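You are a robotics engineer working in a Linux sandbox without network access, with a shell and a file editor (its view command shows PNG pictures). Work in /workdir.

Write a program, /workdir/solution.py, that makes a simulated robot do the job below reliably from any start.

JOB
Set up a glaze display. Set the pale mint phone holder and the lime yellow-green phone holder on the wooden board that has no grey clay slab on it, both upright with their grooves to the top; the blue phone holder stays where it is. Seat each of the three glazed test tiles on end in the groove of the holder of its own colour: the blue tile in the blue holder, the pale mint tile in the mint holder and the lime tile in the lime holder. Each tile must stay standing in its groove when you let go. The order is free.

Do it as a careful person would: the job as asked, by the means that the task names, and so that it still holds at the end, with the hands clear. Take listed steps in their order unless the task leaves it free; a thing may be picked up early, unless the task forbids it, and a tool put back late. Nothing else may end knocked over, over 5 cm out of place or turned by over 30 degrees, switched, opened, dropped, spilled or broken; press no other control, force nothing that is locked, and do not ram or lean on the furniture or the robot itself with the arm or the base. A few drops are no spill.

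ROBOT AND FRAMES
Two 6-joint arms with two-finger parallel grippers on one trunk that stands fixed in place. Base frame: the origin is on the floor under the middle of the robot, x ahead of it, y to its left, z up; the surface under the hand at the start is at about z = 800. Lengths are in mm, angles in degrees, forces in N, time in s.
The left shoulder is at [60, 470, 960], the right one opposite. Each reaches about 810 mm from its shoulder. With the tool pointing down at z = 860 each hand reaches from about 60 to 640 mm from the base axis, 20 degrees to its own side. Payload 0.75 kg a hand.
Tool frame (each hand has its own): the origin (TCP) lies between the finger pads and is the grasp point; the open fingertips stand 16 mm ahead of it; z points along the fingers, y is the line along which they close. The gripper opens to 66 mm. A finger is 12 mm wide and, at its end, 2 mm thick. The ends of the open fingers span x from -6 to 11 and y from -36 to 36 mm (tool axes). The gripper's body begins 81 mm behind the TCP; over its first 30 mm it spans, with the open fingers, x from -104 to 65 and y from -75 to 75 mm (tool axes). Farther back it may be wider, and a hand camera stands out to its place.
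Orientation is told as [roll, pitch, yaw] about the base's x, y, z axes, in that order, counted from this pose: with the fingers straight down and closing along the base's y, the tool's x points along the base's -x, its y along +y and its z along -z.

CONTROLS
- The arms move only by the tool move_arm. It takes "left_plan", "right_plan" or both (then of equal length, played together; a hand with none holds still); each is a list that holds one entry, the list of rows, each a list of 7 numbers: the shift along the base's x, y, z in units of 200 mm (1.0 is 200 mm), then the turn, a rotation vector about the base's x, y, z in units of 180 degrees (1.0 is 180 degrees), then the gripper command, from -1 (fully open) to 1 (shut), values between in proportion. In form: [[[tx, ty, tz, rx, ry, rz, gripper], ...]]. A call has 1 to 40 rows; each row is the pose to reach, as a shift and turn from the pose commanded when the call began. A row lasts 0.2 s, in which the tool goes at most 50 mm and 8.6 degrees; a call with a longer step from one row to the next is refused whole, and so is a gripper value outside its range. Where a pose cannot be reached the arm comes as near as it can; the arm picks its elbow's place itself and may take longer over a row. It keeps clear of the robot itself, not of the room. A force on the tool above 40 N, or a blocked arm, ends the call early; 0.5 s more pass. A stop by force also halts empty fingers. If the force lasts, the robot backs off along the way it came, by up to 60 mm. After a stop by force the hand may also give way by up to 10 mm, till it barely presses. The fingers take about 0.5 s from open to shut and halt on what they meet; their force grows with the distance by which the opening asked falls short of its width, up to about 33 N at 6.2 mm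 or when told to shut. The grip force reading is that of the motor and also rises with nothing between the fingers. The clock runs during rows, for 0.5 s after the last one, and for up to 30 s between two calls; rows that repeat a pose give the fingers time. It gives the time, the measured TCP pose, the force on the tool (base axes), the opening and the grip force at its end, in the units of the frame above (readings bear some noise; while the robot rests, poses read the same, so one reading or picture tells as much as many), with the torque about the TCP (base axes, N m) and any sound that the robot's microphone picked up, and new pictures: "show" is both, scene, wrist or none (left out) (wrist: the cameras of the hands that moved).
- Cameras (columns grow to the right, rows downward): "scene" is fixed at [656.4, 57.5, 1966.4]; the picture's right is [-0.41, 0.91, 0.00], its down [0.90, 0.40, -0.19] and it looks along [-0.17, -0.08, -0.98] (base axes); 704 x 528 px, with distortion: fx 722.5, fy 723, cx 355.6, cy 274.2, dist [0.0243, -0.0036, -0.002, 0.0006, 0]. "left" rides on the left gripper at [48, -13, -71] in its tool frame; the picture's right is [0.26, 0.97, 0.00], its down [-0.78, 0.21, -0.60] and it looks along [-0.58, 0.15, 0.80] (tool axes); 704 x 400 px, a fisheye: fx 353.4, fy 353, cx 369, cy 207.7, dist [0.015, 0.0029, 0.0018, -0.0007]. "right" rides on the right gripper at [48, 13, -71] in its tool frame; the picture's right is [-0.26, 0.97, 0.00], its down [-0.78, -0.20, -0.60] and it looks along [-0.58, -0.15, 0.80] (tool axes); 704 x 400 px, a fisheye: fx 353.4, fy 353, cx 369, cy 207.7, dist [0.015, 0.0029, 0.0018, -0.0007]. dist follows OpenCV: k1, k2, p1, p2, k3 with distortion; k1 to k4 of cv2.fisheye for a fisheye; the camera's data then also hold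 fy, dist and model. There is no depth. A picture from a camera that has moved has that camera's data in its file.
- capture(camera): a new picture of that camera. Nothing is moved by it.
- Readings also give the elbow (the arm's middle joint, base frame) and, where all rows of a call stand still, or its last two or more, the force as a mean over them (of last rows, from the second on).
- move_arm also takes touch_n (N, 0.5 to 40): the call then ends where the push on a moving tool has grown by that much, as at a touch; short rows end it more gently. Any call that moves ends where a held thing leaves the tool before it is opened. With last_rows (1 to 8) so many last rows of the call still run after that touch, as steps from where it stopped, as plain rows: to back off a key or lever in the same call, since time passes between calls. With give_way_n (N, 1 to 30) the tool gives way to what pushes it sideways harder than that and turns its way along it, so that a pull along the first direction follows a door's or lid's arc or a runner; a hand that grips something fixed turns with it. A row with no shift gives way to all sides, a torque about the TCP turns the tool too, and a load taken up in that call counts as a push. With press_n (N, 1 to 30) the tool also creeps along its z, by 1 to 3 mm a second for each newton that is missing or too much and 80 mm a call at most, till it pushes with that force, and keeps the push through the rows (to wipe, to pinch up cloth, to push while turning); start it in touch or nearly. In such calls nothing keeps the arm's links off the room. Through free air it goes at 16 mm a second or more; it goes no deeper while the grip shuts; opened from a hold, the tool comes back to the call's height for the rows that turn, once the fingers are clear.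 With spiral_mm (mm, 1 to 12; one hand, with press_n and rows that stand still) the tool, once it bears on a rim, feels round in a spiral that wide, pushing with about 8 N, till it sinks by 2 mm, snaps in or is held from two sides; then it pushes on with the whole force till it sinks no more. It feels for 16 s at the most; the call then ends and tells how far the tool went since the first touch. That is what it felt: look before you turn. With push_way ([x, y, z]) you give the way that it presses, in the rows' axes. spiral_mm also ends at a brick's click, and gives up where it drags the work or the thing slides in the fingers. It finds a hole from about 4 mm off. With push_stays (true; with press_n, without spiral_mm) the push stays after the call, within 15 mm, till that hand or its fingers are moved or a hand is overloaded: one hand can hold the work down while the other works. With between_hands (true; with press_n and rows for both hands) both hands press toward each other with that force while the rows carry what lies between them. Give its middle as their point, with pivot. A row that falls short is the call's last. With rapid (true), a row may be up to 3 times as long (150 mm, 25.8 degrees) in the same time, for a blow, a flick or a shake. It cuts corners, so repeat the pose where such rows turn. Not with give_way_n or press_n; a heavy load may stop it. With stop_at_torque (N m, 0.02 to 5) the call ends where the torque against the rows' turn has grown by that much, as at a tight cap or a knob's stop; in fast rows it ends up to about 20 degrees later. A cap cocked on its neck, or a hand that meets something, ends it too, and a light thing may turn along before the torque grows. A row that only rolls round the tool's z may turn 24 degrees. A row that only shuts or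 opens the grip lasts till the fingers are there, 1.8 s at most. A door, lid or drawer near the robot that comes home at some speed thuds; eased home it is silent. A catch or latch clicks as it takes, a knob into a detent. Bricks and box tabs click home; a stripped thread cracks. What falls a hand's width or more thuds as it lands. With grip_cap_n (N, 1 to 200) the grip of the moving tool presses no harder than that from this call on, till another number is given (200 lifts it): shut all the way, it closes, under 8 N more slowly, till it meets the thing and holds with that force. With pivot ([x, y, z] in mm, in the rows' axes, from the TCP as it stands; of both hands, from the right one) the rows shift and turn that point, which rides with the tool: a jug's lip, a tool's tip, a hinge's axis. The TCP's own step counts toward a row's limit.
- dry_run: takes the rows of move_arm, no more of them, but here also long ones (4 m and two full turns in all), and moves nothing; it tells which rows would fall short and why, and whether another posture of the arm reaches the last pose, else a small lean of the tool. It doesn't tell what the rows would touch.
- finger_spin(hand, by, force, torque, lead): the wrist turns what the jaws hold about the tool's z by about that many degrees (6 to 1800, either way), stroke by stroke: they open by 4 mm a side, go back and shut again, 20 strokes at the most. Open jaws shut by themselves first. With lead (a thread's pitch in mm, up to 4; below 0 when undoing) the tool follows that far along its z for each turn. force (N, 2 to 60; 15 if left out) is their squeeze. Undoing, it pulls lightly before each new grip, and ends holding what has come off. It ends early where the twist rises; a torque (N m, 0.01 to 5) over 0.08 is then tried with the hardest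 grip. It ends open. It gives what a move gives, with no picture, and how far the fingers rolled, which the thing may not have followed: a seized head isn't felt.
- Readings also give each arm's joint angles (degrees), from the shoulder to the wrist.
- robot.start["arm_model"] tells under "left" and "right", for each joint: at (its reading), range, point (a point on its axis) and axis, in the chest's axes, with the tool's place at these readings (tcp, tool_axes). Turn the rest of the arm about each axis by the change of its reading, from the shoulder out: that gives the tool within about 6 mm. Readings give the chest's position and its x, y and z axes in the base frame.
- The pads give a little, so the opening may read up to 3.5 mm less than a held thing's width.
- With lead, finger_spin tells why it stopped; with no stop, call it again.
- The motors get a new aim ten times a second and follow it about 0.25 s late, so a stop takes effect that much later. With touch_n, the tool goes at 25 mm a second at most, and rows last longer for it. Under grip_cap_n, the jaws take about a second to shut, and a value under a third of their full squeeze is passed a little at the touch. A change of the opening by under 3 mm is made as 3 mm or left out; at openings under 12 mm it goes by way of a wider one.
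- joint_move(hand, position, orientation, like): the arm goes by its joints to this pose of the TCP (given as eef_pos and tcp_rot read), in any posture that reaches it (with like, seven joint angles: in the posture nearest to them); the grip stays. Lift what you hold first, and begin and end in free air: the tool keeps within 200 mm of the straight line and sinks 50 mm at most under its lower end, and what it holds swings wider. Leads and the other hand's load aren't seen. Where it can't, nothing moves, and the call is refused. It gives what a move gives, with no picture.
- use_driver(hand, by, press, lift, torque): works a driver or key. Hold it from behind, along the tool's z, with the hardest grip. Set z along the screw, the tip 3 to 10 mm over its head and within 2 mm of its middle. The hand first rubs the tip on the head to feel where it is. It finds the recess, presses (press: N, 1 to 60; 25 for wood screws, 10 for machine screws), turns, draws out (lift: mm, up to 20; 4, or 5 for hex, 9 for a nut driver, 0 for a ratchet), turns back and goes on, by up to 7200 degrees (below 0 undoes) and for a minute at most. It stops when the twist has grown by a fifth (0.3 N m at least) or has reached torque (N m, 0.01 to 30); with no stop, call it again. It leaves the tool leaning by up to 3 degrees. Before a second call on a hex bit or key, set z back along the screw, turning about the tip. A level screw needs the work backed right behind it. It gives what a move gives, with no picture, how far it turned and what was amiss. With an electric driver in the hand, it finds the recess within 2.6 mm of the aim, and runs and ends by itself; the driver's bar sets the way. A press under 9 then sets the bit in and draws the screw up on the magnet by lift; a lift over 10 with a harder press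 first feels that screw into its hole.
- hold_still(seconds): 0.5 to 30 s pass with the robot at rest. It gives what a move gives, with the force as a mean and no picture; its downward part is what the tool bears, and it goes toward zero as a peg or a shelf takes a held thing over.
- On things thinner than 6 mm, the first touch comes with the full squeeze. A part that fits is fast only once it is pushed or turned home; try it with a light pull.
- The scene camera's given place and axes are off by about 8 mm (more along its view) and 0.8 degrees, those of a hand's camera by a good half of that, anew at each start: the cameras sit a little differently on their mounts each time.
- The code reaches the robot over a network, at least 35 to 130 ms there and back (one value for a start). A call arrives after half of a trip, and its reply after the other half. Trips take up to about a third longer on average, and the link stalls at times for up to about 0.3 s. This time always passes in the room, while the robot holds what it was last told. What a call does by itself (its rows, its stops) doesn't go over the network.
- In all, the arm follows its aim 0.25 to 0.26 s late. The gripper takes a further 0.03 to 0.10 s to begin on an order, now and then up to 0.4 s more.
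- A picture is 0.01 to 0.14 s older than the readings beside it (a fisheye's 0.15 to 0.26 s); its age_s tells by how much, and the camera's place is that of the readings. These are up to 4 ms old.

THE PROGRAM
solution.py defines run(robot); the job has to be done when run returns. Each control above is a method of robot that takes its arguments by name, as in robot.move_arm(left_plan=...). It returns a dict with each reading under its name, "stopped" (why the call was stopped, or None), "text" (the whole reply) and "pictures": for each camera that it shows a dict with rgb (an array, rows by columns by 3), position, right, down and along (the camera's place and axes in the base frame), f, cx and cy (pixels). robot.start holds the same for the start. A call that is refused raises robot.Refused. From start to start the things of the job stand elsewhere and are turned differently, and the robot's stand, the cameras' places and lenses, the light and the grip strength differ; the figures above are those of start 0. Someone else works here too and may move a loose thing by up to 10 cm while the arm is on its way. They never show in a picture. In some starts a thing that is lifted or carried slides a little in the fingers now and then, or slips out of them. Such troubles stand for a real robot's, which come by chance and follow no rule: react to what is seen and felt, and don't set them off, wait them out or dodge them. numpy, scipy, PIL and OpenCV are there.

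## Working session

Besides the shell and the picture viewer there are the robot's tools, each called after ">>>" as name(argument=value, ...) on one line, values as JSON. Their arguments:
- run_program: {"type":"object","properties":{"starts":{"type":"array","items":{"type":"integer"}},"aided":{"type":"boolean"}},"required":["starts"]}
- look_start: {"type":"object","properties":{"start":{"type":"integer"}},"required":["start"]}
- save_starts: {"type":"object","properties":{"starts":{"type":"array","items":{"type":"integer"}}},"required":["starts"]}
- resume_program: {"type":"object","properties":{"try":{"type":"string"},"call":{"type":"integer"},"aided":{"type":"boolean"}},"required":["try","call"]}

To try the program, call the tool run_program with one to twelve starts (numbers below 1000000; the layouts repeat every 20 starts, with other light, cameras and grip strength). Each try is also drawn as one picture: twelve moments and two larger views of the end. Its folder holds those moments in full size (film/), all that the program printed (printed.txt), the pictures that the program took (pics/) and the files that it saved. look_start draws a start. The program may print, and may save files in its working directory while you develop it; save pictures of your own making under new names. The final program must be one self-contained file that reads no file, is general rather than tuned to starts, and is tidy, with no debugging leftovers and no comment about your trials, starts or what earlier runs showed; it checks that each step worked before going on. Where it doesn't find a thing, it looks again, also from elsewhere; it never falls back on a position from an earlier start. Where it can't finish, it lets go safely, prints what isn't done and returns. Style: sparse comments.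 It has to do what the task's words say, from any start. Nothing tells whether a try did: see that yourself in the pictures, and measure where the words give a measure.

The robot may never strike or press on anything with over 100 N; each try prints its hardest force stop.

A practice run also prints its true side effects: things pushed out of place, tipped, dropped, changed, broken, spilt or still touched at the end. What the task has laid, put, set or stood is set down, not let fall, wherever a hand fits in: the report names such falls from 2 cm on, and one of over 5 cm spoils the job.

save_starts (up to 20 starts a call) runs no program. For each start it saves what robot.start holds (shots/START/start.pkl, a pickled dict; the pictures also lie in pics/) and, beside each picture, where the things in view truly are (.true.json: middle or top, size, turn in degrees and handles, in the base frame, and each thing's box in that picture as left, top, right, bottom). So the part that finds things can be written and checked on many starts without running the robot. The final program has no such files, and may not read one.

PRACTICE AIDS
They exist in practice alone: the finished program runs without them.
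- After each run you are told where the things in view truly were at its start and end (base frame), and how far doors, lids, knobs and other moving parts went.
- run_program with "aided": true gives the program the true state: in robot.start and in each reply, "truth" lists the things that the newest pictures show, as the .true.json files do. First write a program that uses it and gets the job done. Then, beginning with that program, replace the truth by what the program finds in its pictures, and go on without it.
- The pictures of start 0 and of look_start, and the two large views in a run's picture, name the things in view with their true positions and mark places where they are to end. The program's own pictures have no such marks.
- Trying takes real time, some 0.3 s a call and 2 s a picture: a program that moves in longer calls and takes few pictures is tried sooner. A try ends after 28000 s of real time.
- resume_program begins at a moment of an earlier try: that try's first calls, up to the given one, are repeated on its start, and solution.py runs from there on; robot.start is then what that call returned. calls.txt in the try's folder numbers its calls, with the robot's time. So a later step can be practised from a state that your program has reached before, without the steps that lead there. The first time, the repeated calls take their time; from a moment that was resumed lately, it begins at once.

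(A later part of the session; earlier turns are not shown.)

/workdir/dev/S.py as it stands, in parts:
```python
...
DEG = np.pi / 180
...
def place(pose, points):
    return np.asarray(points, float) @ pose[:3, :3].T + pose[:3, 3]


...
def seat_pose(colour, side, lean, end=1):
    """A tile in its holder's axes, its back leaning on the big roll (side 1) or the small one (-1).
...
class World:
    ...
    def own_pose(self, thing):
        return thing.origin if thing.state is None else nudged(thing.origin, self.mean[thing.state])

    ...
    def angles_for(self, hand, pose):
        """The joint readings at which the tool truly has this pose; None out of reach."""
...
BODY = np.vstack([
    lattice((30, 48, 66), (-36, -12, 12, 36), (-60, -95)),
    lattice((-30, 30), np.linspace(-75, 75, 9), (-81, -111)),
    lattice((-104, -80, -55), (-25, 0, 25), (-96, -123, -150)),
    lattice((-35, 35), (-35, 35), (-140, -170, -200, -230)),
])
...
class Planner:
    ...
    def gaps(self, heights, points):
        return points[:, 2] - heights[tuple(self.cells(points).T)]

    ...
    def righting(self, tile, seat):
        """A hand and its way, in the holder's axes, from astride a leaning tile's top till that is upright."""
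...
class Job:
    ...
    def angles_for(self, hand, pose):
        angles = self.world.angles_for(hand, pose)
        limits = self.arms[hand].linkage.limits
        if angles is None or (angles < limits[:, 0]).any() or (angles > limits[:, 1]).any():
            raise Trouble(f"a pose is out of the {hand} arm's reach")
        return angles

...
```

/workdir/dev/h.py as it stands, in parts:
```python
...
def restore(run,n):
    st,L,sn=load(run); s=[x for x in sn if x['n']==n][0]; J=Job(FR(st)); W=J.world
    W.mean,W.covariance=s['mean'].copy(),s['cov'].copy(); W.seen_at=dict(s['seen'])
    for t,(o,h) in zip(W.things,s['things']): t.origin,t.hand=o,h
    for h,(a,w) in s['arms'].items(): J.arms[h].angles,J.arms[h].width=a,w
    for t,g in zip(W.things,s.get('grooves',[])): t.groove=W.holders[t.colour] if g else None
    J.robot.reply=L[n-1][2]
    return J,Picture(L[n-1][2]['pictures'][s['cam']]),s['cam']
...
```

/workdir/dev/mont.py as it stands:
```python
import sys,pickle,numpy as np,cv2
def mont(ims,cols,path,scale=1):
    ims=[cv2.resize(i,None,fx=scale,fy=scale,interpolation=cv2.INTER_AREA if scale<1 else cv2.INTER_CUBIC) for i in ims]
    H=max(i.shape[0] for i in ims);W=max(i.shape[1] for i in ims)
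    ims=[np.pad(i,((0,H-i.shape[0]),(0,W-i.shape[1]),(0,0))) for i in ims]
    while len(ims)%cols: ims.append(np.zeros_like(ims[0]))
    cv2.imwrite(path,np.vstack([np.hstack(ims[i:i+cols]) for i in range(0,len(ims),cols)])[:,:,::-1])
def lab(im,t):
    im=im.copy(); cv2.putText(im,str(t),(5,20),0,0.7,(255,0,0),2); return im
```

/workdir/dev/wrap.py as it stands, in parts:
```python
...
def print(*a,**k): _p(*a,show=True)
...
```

>>> run_program(starts=[7], aided=true)

```text
start 7: the program ran to its end; ended at 1088 s after 657 calls; force stops 2, the hardest at 40 N; side effects: none; picture: runs/021_start7/film.png
truly, at the start (base frame, mm): mint phone holder middle [567.0, 202.0, 820.0], turned 176.0 degrees; ware board top [550.0, 0.0, 812.0], turned -90.0 degrees; lime green phone holder middle [591.0, -271.0, 820.0], turned 141.0 degrees; blue test tile middle [357.0, -60.0, 803.0], turned 173.0 degrees; blue phone holder groove top [550.0, 0.0, 817.0], turned -90.0 degrees; mint test tile middle [342.0, 153.0, 803.0], turned 77.0 degrees; mint phone holder groove top [559.0, 203.0, 806.0], turned 176.0 degrees; lime test tile middle [410.0, -352.0, 803.0], turned 90.0 degrees; lime green phone holder groove top [586.0, -267.0, 805.0], turned 141.0 degrees; needle tool middle [450.0, 784.0, 805.0], turned -90.0 degrees; clay lump middle [637.0, 798.0, 821.0]; clay slab middle [620.0, 530.0, 815.0]; blue phone holder middle [550.0, 5.0, 830.0], turned -90.0 degrees; ware board middle [550.0, 0.0, 806.0], turned -90.0 degrees; slab board middle [665.0, 530.0, 806.0], turned -90.0 degrees
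truly, at the end (base frame, mm): mint phone holder middle [539.0, 91.0, 832.0], turned 165.0 degrees; ware board top [550.0, 0.0, 812.0], turned -90.0 degrees; lime green phone holder middle [591.0, -271.0, 820.0], turned 141.0 degrees; blue test tile middle [357.0, -60.0, 803.0], turned 173.0 degrees; blue phone holder groove top [550.0, 0.0, 817.0], turned -90.0 degrees; mint test tile middle [533.0, 85.0, 856.0], turned -7.0 degrees; mint phone holder groove top [531.0, 93.0, 818.0], turned 165.0 degrees; lime test tile middle [410.0, -352.0, 803.0], turned 90.0 degrees; lime green phone holder groove top [586.0, -267.0, 805.0], turned 141.0 degrees; clay slab middle [620.0, 530.0, 815.0]; bisque phone holder middle [600.0, -499.0, 818.0], turned -10.0 degrees; kiln power switch middle [617.0, -895.0, 961.0], turned to -12.0 degrees (shut -12.0, open 12.0); slab board middle [665.0, 530.0, 806.0], turned -90.0 degrees; phone charging pad middle [680.0, -665.0, 805.0], turned -90.0 degrees
truly, parts that move: banding wheel turns from 0 (shut) to 360 (open) degrees: 0 at the start, 0 to 0 on the way, 0 at the end; kiln power switch turns from -12 (shut) to 12 (open) degrees: -12 at the start, -12 to -12 on the way, -12 at the end; kiln door latch turns from 0 (shut) to 90 (open) degrees: -0 at the start, -0 to -0 on the way, -0 at the end
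e 0.5 c 3.7 0@5/33 26:0@5/33 15:0@5/33 6:0@4/-3 10:0@4/-1 10:0@4/-4 13:0@4/31 17:0@4/31 40:0@4/31 back:0@4/31
e 2 c 4.1 31@-5/0 26:15@4/0 15:10@7/0 6:-1@5/-2 10:0@5/0 10:0@5/0 13:0@5/0 17:0@5/31 40:0@5/31 back:0@5/31
e -1 c 3.7 31@-6/0 26:16@3/0 15:11@6/0 6:-1@11/20 10:0@11/2 10:0@11/2 13:1@10/2 17:4@9/2 40:12@3/2 back:31@-5/-1
e 0.5 c 3.5 31@-5/-1 26:15@4/-1 15:11@7/-1 6:-1@10/19 10:0@9/0 10:0@9/0 13:1@9/0 17:0@9/0 40:0@9/35 back:0@9/35
e 3.5 c 7.5 31@-5/0 26:12@6/0 15:2@13/0 6:-1@7/-3 10:0@7/-1 10:0@7/-2 13:-1@7/-1 17:3@5/-1 40:12@-1/0 back:31@-5/0
e 0.5 c 3.6 31@-5/0 26:15@5/-1 15:11@7/-1 6:-1@6/17 10:0@5/1 10:0@5/1 13:0@5/1 17:0@5/7 40:0@5/23 back:0@5/23
e 2 c 5.6 31@-6/0 26:14@4/-1 15:10@8/-1 6:-2@11/3 10:-1@10/-1 10:-1@10/-1 13:0@10/-1 17:1@9/-1 40:0@10/-1 back:0@10/29
e -1 c 3.0 31@-5/0 26:15@4/0 15:11@6/0 6:-1@7/11 10:0@6/0 10:0@6/0 13:0@6/0 17:0@6/6 40:0@6/19 back:0@6/19
e 0.5 c 4.2 31@-6/0 26:14@4/0 15:10@7/0 6:0@5/9 10:0@5/-1 10:0@5/16 13:0@5/16 17:0@5/16 40:0@5/16 back:0@5/16
the left arm stopped: stopped in row 4 (left hand): the force on the tool passed its limit at 40 N (the readings are from after the stop); the commanded pose is now the measured one
e 3.5 c 6.4 31@-6/0 26:12@5/0 15:8@8/0 6:-2@6/-1 10:-1@5/-1 10:-1@5/-1 13:0@4/-1 17:0@4/-1 40:0@4/-1 back:0@4/-1
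e 0.5 c 4.3 31@-6/0 26:14@4/-1 15:10@6/-1 6:-2@6/-6 10:0@6/-2 10:0@6/-2 13:0@5/-2 17:0@5/-2 40:0@5/14 back:0@5/14
e 2 c 6.4 31@-5/0 26:12@6/0 15:8@8/0 6:-2@7/-2 10:-1@6/-1 10:-1@6/-1 13:0@5/-1 17:0@5/-1 40:0@5/14 back:0@5/14
e -1 c 2.3 31@-5/0 26:15@4/0 15:10@7/0 6:-1@8/6 10:0@8/1 10:0@8/1 13:0@7/2 17:0@7/1 40:0@7/1 back:0@7/1
e 0.5 c 3.4 31@-5/0 26:14@4/-1 15:9@7/-1 6:-2@8/2 10:-1@6/1 10:-1@6/1 13:0@6/1 17:0@6/1 40:0@5/1 back:0@6/12
the left arm stopped: stopped in row 2 (left hand): the force on the tool passed its limit at 40 N (the readings are from after the stop); the commanded pose is now the measured one
the mint holder is not where it should be
e 0.5 c 4.3 31@-5/0 26:15@4/0 15:10@7/0 6:0@4/63 10:0@4/8 10:0@4/8 13:0@4/8 17:0@4/8 40:0@4/8 back:0@4/8
```

```bash
cd /workdir && grep -n 'stopped\|40 N' runs/021_start7/calls.txt | head; cat > dev/q4.py <<'E'
from h import *
J,pic,cam=restore('19_7',819); W=J.world; P=J.planner; t=W.tiles['blue']
print(W.own_pose(t))
oc=P.cost
def cost(hand,poses,fingers,heights):
    c=oc(hand,poses,fingers,heights); a=[W.angles_for(hand,p) for p in poses]
    if all(x is not None for x in a): print(hand,'%.1f'%c,(np.array(a)[[0,2]]/DEG).round().tolist(),[round(float(P.gaps(heights,place(p,BODY)).min())) for p in poses],[round(float(P.gaps(heights,place(p,fingers)).min())) for p in poses])
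    return c
P.cost=cost
try: P.righting(t,seat_pose('blue',1,0))
except Trouble as e: print(e)
E
python dev/q4.py | sed 's/\.0//g'
```

```text
[[-0.66 -0.    0.75 22.25]
 [ 0.    1.    0.   -4.  ]
 [-0.75  0.   -0.66 34.1 ]
 [ 0.    0.    0.    1.  ]]
right inf [[56, 40, 72, -49, 52, 83], [53, 60, 36, -41, 59, 67]] [103, 0, 71, 117] [27, -9, 27, 61]
right inf [[59, 40, 78, -68, 51, 101], [54, 57, 47, -57, 53, 82]] [75, -11, 56, 95] [40, -20, 29, 55]
right inf [[57, 40, 74, -64, 51, -85], [55, 57, 48, -58, 53, -97]] [87, 32, 50, 76] [26, -16, 29, 55]
right inf [[55, 40, 66, -46, 54, -103], [53, 59, 39, -42, 58, -112]] [117, 57, 75, 108] [40, -11, 27, 61]
left inf [[65, 53, 54, -65, 57, 99], [56, 54, 53, -65, 50, 94]] [75, -11, 56, 95] [40, -20, 29, 55]
left inf [[63, 53, 50, -63, 58, -87], [57, 54, 54, -66, 50, -84]] [87, 32, 50, 76] [26, -16, 29, 55]
no way to stand the blue tile up
```

```bash
cd /workdir && wc -l src/* && cat src/f_job.py
```

```text
  198 src/a_geometry.py
  195 src/b_vision.py
  155 src/c_arm.py
  310 src/d_world.py
  291 src/e_plan.py
  453 src/f_job.py
 1602 total


# ---------------------------------------------------------------- the job

GAP = 3.0
UPRIGHT, PROPPED = 14 * DEG, 36 * DEG


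class Job:
    def __init__(self, robot):
        self.robot = robot
        self.arms = {hand: Arm(robot, hand) for hand in HANDS}
        self.world = World(robot.start, self.arms)
        self.planner = Planner(self.world)
        self.out = set()
        self.calibrated, self.examined = set(), set()
        self.sides, self.leans, self.checked = {}, {}, set()
        self.taken_at = None

    # ---- moving

    def angles_for(self, hand, pose):
        angles = self.world.angles_for(hand, pose)
        limits = self.arms[hand].linkage.limits
        if angles is None or (angles < limits[:, 0]).any() or (angles > limits[:, 1]).any():
            raise Trouble(f"a pose is out of the {hand} arm's reach")
        return angles

    def travel(self, hand, pose, margin=25):
        for other in self.out - {hand}:
            self.park(other)
        self.out.add(hand)
        self.arms[hand].follow(self.planner.route(hand, self.angles_for(hand, pose), margin))

    def slide(self, hand, pose, free=True, step=12):
        """Moves the tool in a straight line."""
        start = self.world.hand_pose(hand)
        change = difference(pose, start)
        count = int(max(np.linalg.norm(change[:3]) / step, np.linalg.norm(change[3:]) / (4 * DEG))) + 1
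        path = [self.angles_for(hand, nudged(start, change * (k + 1) / count)) for k in range(count)]
        self.arms[hand].follow(path, free)

    def reach(self, hand, pose, within=1.5):
        """Goes to the pose, then trims the miss sideways; small steps in height only stick and slip."""
        self.slide(hand, pose)
        for _ in range(2):
            miss = difference(pose, self.world.hand_pose(hand))
            if np.linalg.norm(miss[:2]) < within and abs(miss[2]) < 4 and np.linalg.norm(miss[3:]) < DEG:
                return
            self.slide(hand, shifted(pose, -Z * miss[2] * (abs(miss[2]) < 4)))

    def touch_down(self, hand, pose, early=0):
        """Lowers the tool to the pose and on till it is held up, then takes the pressure off."""
        for depth in range(4 - early, 18, 4):
            self.slide(hand, shifted(pose, -Z * depth), free=False, step=4)
            if self.world.hand_pose(hand)[2, 3] > pose[2, 3] - depth + (3.5 if depth > 0 else 6):
                self.arms[hand].relax()
                return
        raise Trouble("nothing was felt below the hand")

    def rest_angles(self, hand):
        linkage = self.arms[hand].linkage
        azimuth = np.sign(linkage.shoulder[1]) * 35 * DEG
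        return linkage.solve(frame(linkage.shoulder + turn(Z * azimuth) @ (290, 0, 50), leaning(0, azimuth)))

    def park(self, hand):
        self.arms[hand].follow(self.planner.route(hand, self.rest_angles(hand), 30), free=False)
        self.arms[hand].jump(self.rest_angles(hand))
        self.out.discard(hand)

    # ---- looking

    def picture(self, camera):
        if camera in self.arms:
            self.world.advance(camera)
        return Picture(self.robot.capture(camera=camera)["pictures"][camera])

    def fit(self, picture, camera, reach):
        """Fits all known things; returns the share of each one's outline that was found."""
        things = [thing for thing in self.world.things
                  if thing.origin is not None and thing.hand in (None, camera) and not thing.groove]
        return dict(zip(things, self.world.fit(picture, camera, things, reach)))

    def spot(self, picture, camera, thing, score):
        """Looks for a thing that lies anywhere within reach, and notes it if it has moved."""
        world = self.world
        merit, pose = best_of(world.search(picture, camera, thing, score, np.array([490, 0, TABLE]),
                                           (320, 520), np.arange(-90, 90, 15) * DEG))
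        merit, pose = best_of(world.search(picture, camera, thing, score, world.resting(thing, pose[:3, 3]),
                                           30, yaw_of(pose) + np.arange(-12, 13, 3) * DEG))
        if merit > 0.65 and not self.stays(thing, pose):
            self.relocate(thing, pose)
        return merit > 0.65

    def survey(self):
        """Brings all places up to date from the scene camera, with both arms out of the way."""
        for hand in list(self.out):
            self.park(hand)
        world, picture = self.world, self.picture("scene")
        if not self.spot(picture, "scene", world.board, world.board.match(picture)) and world.board.origin is None:
            return
        missing = [thing for thing in world.things[1:] if not self.spot(picture, "scene", thing, thing.match(picture))]
        board = picture.cover(world.board.solids, inverse(world.camera_pose("scene")) @ world.pose(world.board))
        for tile in missing:
            if tile.kind == "tile" and not tile.groove:
                self.spot(picture, "scene", tile, np.maximum(tile.match(picture), picture.glare) * (board == 0))
        self.fit(picture, "scene", 6)
        self.planner.note_clutter(picture)

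    def stays(self, thing, pose):
        if thing.origin is None or thing.groove:
            return False
        known, period = self.world.pose(thing), np.pi / 2 if thing.kind == "holder" else np.pi
        twist = (yaw_of(pose) - yaw_of(known) + period / 2) % period - period / 2
        return np.linalg.norm(pose[:3, 3] - known[:3, 3]) < 10 and abs(twist) < 14 * DEG

    def relocate(self, thing, pose):
        """Notes that a thing lies elsewhere, or with no pose that it is lost."""
        self.world.put(thing, pose)
        self.examined.discard(thing)
        self.leans.pop(thing, None)
        self.checked.clear()
        tile = self.world.tiles.get(thing.colour)
        if pose is None and tile and tile.groove is thing:
            self.relocate(tile, None)

    def sweep(self, thing):
        """Looks over the table with the hands' cameras."""
        for x, y in itertools.product((480, 310), (0, -280, 280)):
            hand, pose = self.planner.view(np.array([x, y, TABLE]), 300)
            self.travel(hand, pose)
            picture = self.picture(hand)
            if self.spot(picture, hand, thing, thing.match(picture)):
                return
        raise Trouble(f"the {thing.name} is not in view")

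    def calibrate(self, hand):
        """Looks down on the board: the fingers tell the camera's mount, the board the arm's errors."""
        world = self.world
        self.travel(*self.planner.view(world.pose(world.board)[:3, 3] - X * 15, 205, [hand]))
        picture = self.picture(hand)
        if world.fit(picture, hand, world.finger_things(hand), 40).min() < 0.2:
            raise Trouble(f"the {hand} fingers were not seen")
        world.fit(picture, hand, [world.board], 70)
        self.calibrated.add(hand)
        if world.holders["blue"].origin is not None:
            self.find(picture, hand, world.holders["blue"])

    def find(self, picture, hand, thing):
        """Finds a thing near its supposed place in a hand's picture, and which way a holder faces."""
        world, pose = self.world, self.world.pose(thing)
        score, middle = thing.score(picture), world.resting(thing, pose[:3, 3])
        turns = yaw_of(pose) + np.arange(4 if thing.kind == "holder" else 1) * np.pi / 2
        poses = [best_of(world.search(picture, hand, thing, score, middle, 40, yaw + np.arange(-21, 22, 3) * DEG))[1]
                 for yaw in turns]
        world.choose(picture, hand, thing, poses)
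        if self.fit(picture, hand, 20)[thing] < 0.5:
            self.relocate(thing, None)
            raise Trouble(f"the {thing.name} is not where it was")
        self.examined.add(thing)

    def examine(self, holder):
        hand, pose = self.planner.view(self.world.pose(holder)[:3, 3], 190)
        self.travel(hand, pose)
        self.find(self.picture(hand), hand, holder)

    def load(self, hand):
        return next((thing for thing in self.world.things if thing.hand == hand), None)

    def track(self, hand, thing, reach=14):
        """Looks again, and makes sure that the thing and the hand's load are where they are thought to be."""
        world, picture, load = self.world, self.picture(hand), self.load(hand)
        if load and self.arms[hand].width < 12:
            raise Trouble(f"the {hand} hand has lost its load")
        if load and load.kind == "tile":
            world.follow_slide(picture, load)
        elif load:
            world.doubt(load, IN_HAND)
        if thing is not load:
            world.doubt(thing, SETTLED)
        shares = self.fit(picture, hand, reach)
        for each in (thing, load or thing):
            if shares[each] < 0.4:
                self.examined.discard(each)
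                raise Trouble(f"the {each.name} is not where it should be")

    def judge(self, tile):
        """Looks how a tile stands in its groove, from more than one side if need be."""
        world, holder = self.world, tile.groove
        side, hands = self.sides[tile], sorted(HANDS, key=lambda hand: hand not in self.out)
        middle, poses = world.pose(holder) @ seat_pose(tile.colour, side, 0), groove_poses(tile.colour, side)
        self.leans.pop(tile, None)
        for hand, pose in self.planner.side_views(middle, hands):
            self.travel(hand, pose)
            picture = self.picture(hand)
            world.doubt(holder, SETTLED)
            if self.fit(picture, hand, 24)[holder] < 0.4:
                continue
            share, pose = best_of(zip(world.evidence(picture, hand, tile, poses)[1], poses))
            if share > 0.68:
                world.put(tile, pose, groove=holder)
                self.leans[tile] = tilt_of(pose[:3, 0])
                self.checked.add(tile)
                return
        raise Trouble(f"the {tile.name} was not seen in its groove")

    # ---- handling

    def approach(self, thing):
        """Brings a hand before the thing and returns the plan for it."""
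        world, plan = self.world, self.planner.plan(thing)
        for _ in range(4):
            hand = plan.hand
            self.travel(hand, look_pose(world.pose(thing) @ plan.grip))
            if thing.groove:
                self.track(hand, thing.groove, 20)
            else:
                self.find(self.picture(hand), hand, thing)
            plan = self.planner.plan(thing)
            miss = difference(look_pose(world.pose(thing) @ plan.grip), world.hand_pose(hand))
            if plan.hand == hand and np.linalg.norm(miss[:3]) < 45 and np.linalg.norm(miss[3:]) < 22 * DEG:
                return plan
        raise Trouble(f"the {thing.name} could not be approached")

    def take(self, thing):
        world, plan = self.world, self.approach(thing)
        hand, arm, groove = plan.hand, self.arms[plan.hand], thing.groove
        flat = thing.kind == "tile" and not groove
        self.checked.clear()
        self.leans.pop(thing, None)
        arm.opening = plan.opening
        grasp = world.pose(thing) @ plan.grip
        self.slide(hand, shifted(grasp, Z * 14) if flat else grasp @ frame((0, 0, -34)))
        self.track(hand, groove or thing)
        if flat:
            self.touch_down(hand, world.pose(thing) @ plan.grip)
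        else:
            self.reach(hand, world.pose(thing) @ plan.grip, 3)
        self.track(hand, groove or thing)
        held = inverse(world.hand_pose(hand)) @ world.pose(thing)
        arm.grip(0)
        if abs(arm.width - (TILE_SIZE[1] if thing.kind == "tile" else plan.opening - 14)) > 6:
            raise Trouble(f"the grip on the {thing.name} is {arm.width:.0f} mm wide")
        # Shutting squares the thing up between the fingers.
        planned = inverse(plan.grip)
        world.put(thing, nudged(planned, difference(held, planned) * (1, 0, 1, 0, 1, 0)), IN_HAND, hand)
        self.taken_at = None if groove else world.hand_pose(hand)
        lengthwise = world.pose(thing)[:3, 0]
        way = lengthwise * np.sign(lengthwise[2]) if groove and tilt_of(lengthwise) < 60 * DEG else Z
        self.slide(hand, shifted(world.hand_pose(hand), way * 24), step=5)
        self.track(hand, thing)
        return plan

    def let_go(self, thing):
        """Opens, draws the hand back and returns where the thing was left."""
        hand, pose = thing.hand, self.world.pose(thing)
        arm = self.arms[hand]
        self.world.put(thing, pose)
        arm.ease_open(OPENING if thing.kind == "tile" else min(arm.width + 13, OPENING))
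        self.slide(hand, retreat_pose(self.world.hand_pose(hand)), step=8)
        arm.opening = OPENING
        return pose

    def lay(self, thing, goal):
        world, hand = self.world, thing.hand
        self.travel(hand, shifted(goal, Z * 26) @ inverse(world.own_pose(thing)), 24)
        self.taken_at = goal @ inverse(world.own_pose(thing))
        self.track(hand, thing)
        self.touch_down(hand, goal @ inverse(world.own_pose(thing)))
        pose = self.let_go(thing)
        world.put(thing, flat_pose(*world.resting(thing, pose[:3, 3]), yaw_of(pose)))
        self.track(hand, thing)

    def stand(self, tile, goal):
        """Lowers the tile in the middle of the groove and stands it upright, with a roll close behind it."""
        world, planner, hand, holder = self.world, self.planner, tile.hand, self.world.holders[tile.colour]
        seat = inverse(world.pose(holder)) @ goal
        homeward = unit((self.arms[hand].linkage.shoulder - goal[:3, 3]) * (1, 1, 0))

        def release(height, gap=4.5):
            above = shifted(seat, (gap * np.sign(seat[0, 2]), 0, height))
            return world.pose(holder) @ above @ inverse(world.own_pose(tile))

        # Beside the holder, the whole tile shows against other colours.
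        self.travel(hand, planner.cleared(hand, shifted(release(62), homeward * 85), 24), 24)
        self.track(hand, tile)
        if planner.gaps(planner.heights([], 0), place(release(0), BODY)).min() < 2:
            raise Trouble(f"the {tile.name} has slid too far in the fingers")
        self.travel(hand, release(50), 13)
        for _ in range(3):
            self.track(hand, holder, 20)
            for height in (38, 13):
                self.reach(hand, release(height))
                self.track(hand, holder)
            self.slide(hand, release(5, GAP), step=3)
            self.touch_down(hand, release(0, GAP))
            self.track(hand, holder)
            miss = difference(inverse(world.pose(holder)) @ world.pose(tile), seat)
            if miss[2] < 4 and np.linalg.norm(miss[3:5]) < 4.5 * DEG:
                break
            self.slide(hand, shifted(world.hand_pose(hand), Z * 40), step=6)
        else:
            raise Trouble(f"the {tile.name} does not go into its groove")
        self.let_go(tile)
        world.put(tile, seat, groove=holder)
        self.sides[tile] = np.sign(seat[0, 2])
        self.judge(tile)
        # It is looked at once more at the end, when it has had time to slip.
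        self.checked.discard(tile)

    def straighten(self, tile):
        """Pushes a leaning tile upright between the jaws, which then part by steps so that it settles."""
        world, holder = self.world, tile.groove
        hand, way = self.planner.righting(tile, seat_pose(tile.colour, self.sides[tile], 0))
        arm = self.arms[hand]
        self.checked.clear()
        self.leans.pop(tile)
        self.travel(hand, world.pose(holder) @ look_pose(way[0]))
        self.track(hand, holder, 20)
        arm.opening = ASTRIDE
        self.slide(hand, world.pose(holder) @ way[0] @ frame((0, 0, -30)))
        self.track(hand, holder)
        self.reach(hand, world.pose(holder) @ way[0], 3)
        arm.follow([self.angles_for(hand, world.pose(holder) @ pose) for pose in way[1:] for _ in range(2)])
        self.track(hand, holder)
        self.reach(hand, world.pose(holder) @ way[-1])
        for opening in (26, 15, 0, 9.5, 9.5, 13, 16.5, ASTRIDE):
            arm.grip(opening)
        self.slide(hand, retreat_pose(world.hand_pose(hand)), step=8)
        arm.opening = OPENING
        self.judge(tile)
        self.checked.discard(tile)

    def set_holder(self, holder):
        self.lay(holder, self.take(holder).goal)

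    def seat_tile(self, tile):
        goal = self.take(tile).goal
        if tilt_of(goal[:3, 2]) < 20 * DEG:
            self.lay(tile, goal)
        else:
            self.stand(tile, goal)

    def put_down(self, thing):
        """Sets a held thing back by feel; a tile out of a groove goes onto the bare table."""
        hand, pose = thing.hand, self.taken_at
        if pose is None:
            pick = Plan(0, hand, inverse(self.world.own_pose(thing)), OPENING, None)
            goals = [(k / 4, flat_pose(*spot, yaw)) for k, spot in enumerate(self.planner.spare_places(thing)[:12])
                     for yaw in np.arange(12) * 30 * DEG]
            goal = self.planner.best_pair([pick], lambda grip: goals, self.planner.heights([], 5)).goal
            if goal is None:
                raise Trouble(f"no room to put the {thing.name} down")
            pose = goal @ pick.grip
        self.travel(hand, shifted(pose, Z * 34), 30)
        self.touch_down(hand, pose, early=24)
        self.let_go(thing)

    def free(self, hand):
        """Gets a hand empty and out of the way after a step that failed."""
        world, arm = self.world, self.arms[hand]
        held = self.load(hand)
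        if held and arm.width > 12:
            self.put_down(held)
        elif held:
            self.slide(hand, shifted(world.hand_pose(hand), Z * 50))
        elif self.planner.gaps(self.planner.heights([], 20), place(world.hand_pose(hand), FINGERTIP[None]))[0] < 15:
            if arm.opening == 0:
                arm.grip(min(arm.width + 13, OPENING))
            self.slide(hand, retreat_pose(world.hand_pose(hand)))
        if held:
            self.relocate(held, None)
        arm.opening = OPENING
        self.park(hand)

    def recover(self):
        for _ in range(3):
            try:
                for hand in list(self.out):
                    self.free(hand)
                return
            except Trouble as trouble:
                print(trouble)

    # ---- what is next

    def placed(self, holder):
        return holder.origin is not None and self.world.on_board(place(self.world.pose(holder), holder.points))

    def steps(self):
        """The steps that are left and can be taken now, in order, each with the number of tries it gets."""
        world = self.world
        if world.board.origin is None:
            yield self.sweep, world.board, 2
            return
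        yield from ((self.calibrate, hand, 3) for hand in HANDS if hand not in self.calibrated)
        for colour in ("mint", "lime", "blue"):
            holder = world.holders[colour]
            if holder.origin is None:
                yield self.sweep, holder, 3
            elif not self.placed(holder) and colour != "blue":
                yield self.set_holder, holder, 8
        for tile in sorted(world.tiles.values(), key=lambda tile: self.leans.get(tile, np.pi) < UPRIGHT):
            holder = world.holders[tile.colour]
            if holder.origin is None or not (self.placed(holder) or tile.colour == "blue"):
                continue
            if holder not in self.examined:
                yield self.examine, holder, 6
            elif tile.origin is None:
                yield self.sweep, tile, 3
            elif not tile.groove:
                yield self.seat_tile, tile, 12
            elif tile in self.leans and self.leans[tile] > UPRIGHT:
                if self.leans[tile] < 60 * DEG:
                    yield self.straighten, tile, 4
                if self.leans[tile] > PROPPED:
                    yield self.seat_tile, tile, 12
            elif tile not in self.checked:
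                yield self.judge, tile, 5

    def work(self):
        for hand, arm in self.arms.items():
            arm.jump(self.rest_angles(hand))
        tries = collections.Counter()
        while True:
            self.survey()
            steps = [(step, subject) for step, subject, most in self.steps() if tries[step, subject] < most]
            if not steps:
                return
            step, subject = steps[0]
            tries[step, subject] += 1
            try:
                step(subject)
            except Trouble as trouble:
                print(trouble)
                self.recover()

    def report(self):
        undone = [f"the {holder.name} is not on the board" for holder in self.world.holders.values()
                  if not self.placed(holder)]
        undone += [f"the {tile.name} does not stand in its groove" for tile in self.world.tiles.values()
                   if self.leans.get(tile, np.pi) > PROPPED]
        print("Not done: " + "; ".join(undone) if undone else "The display is set up.")


def run(robot):
    job = Job(robot)
    try:
        job.work()
    except Trouble as trouble:
        print(trouble)
        job.recover()
    job.report()
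```

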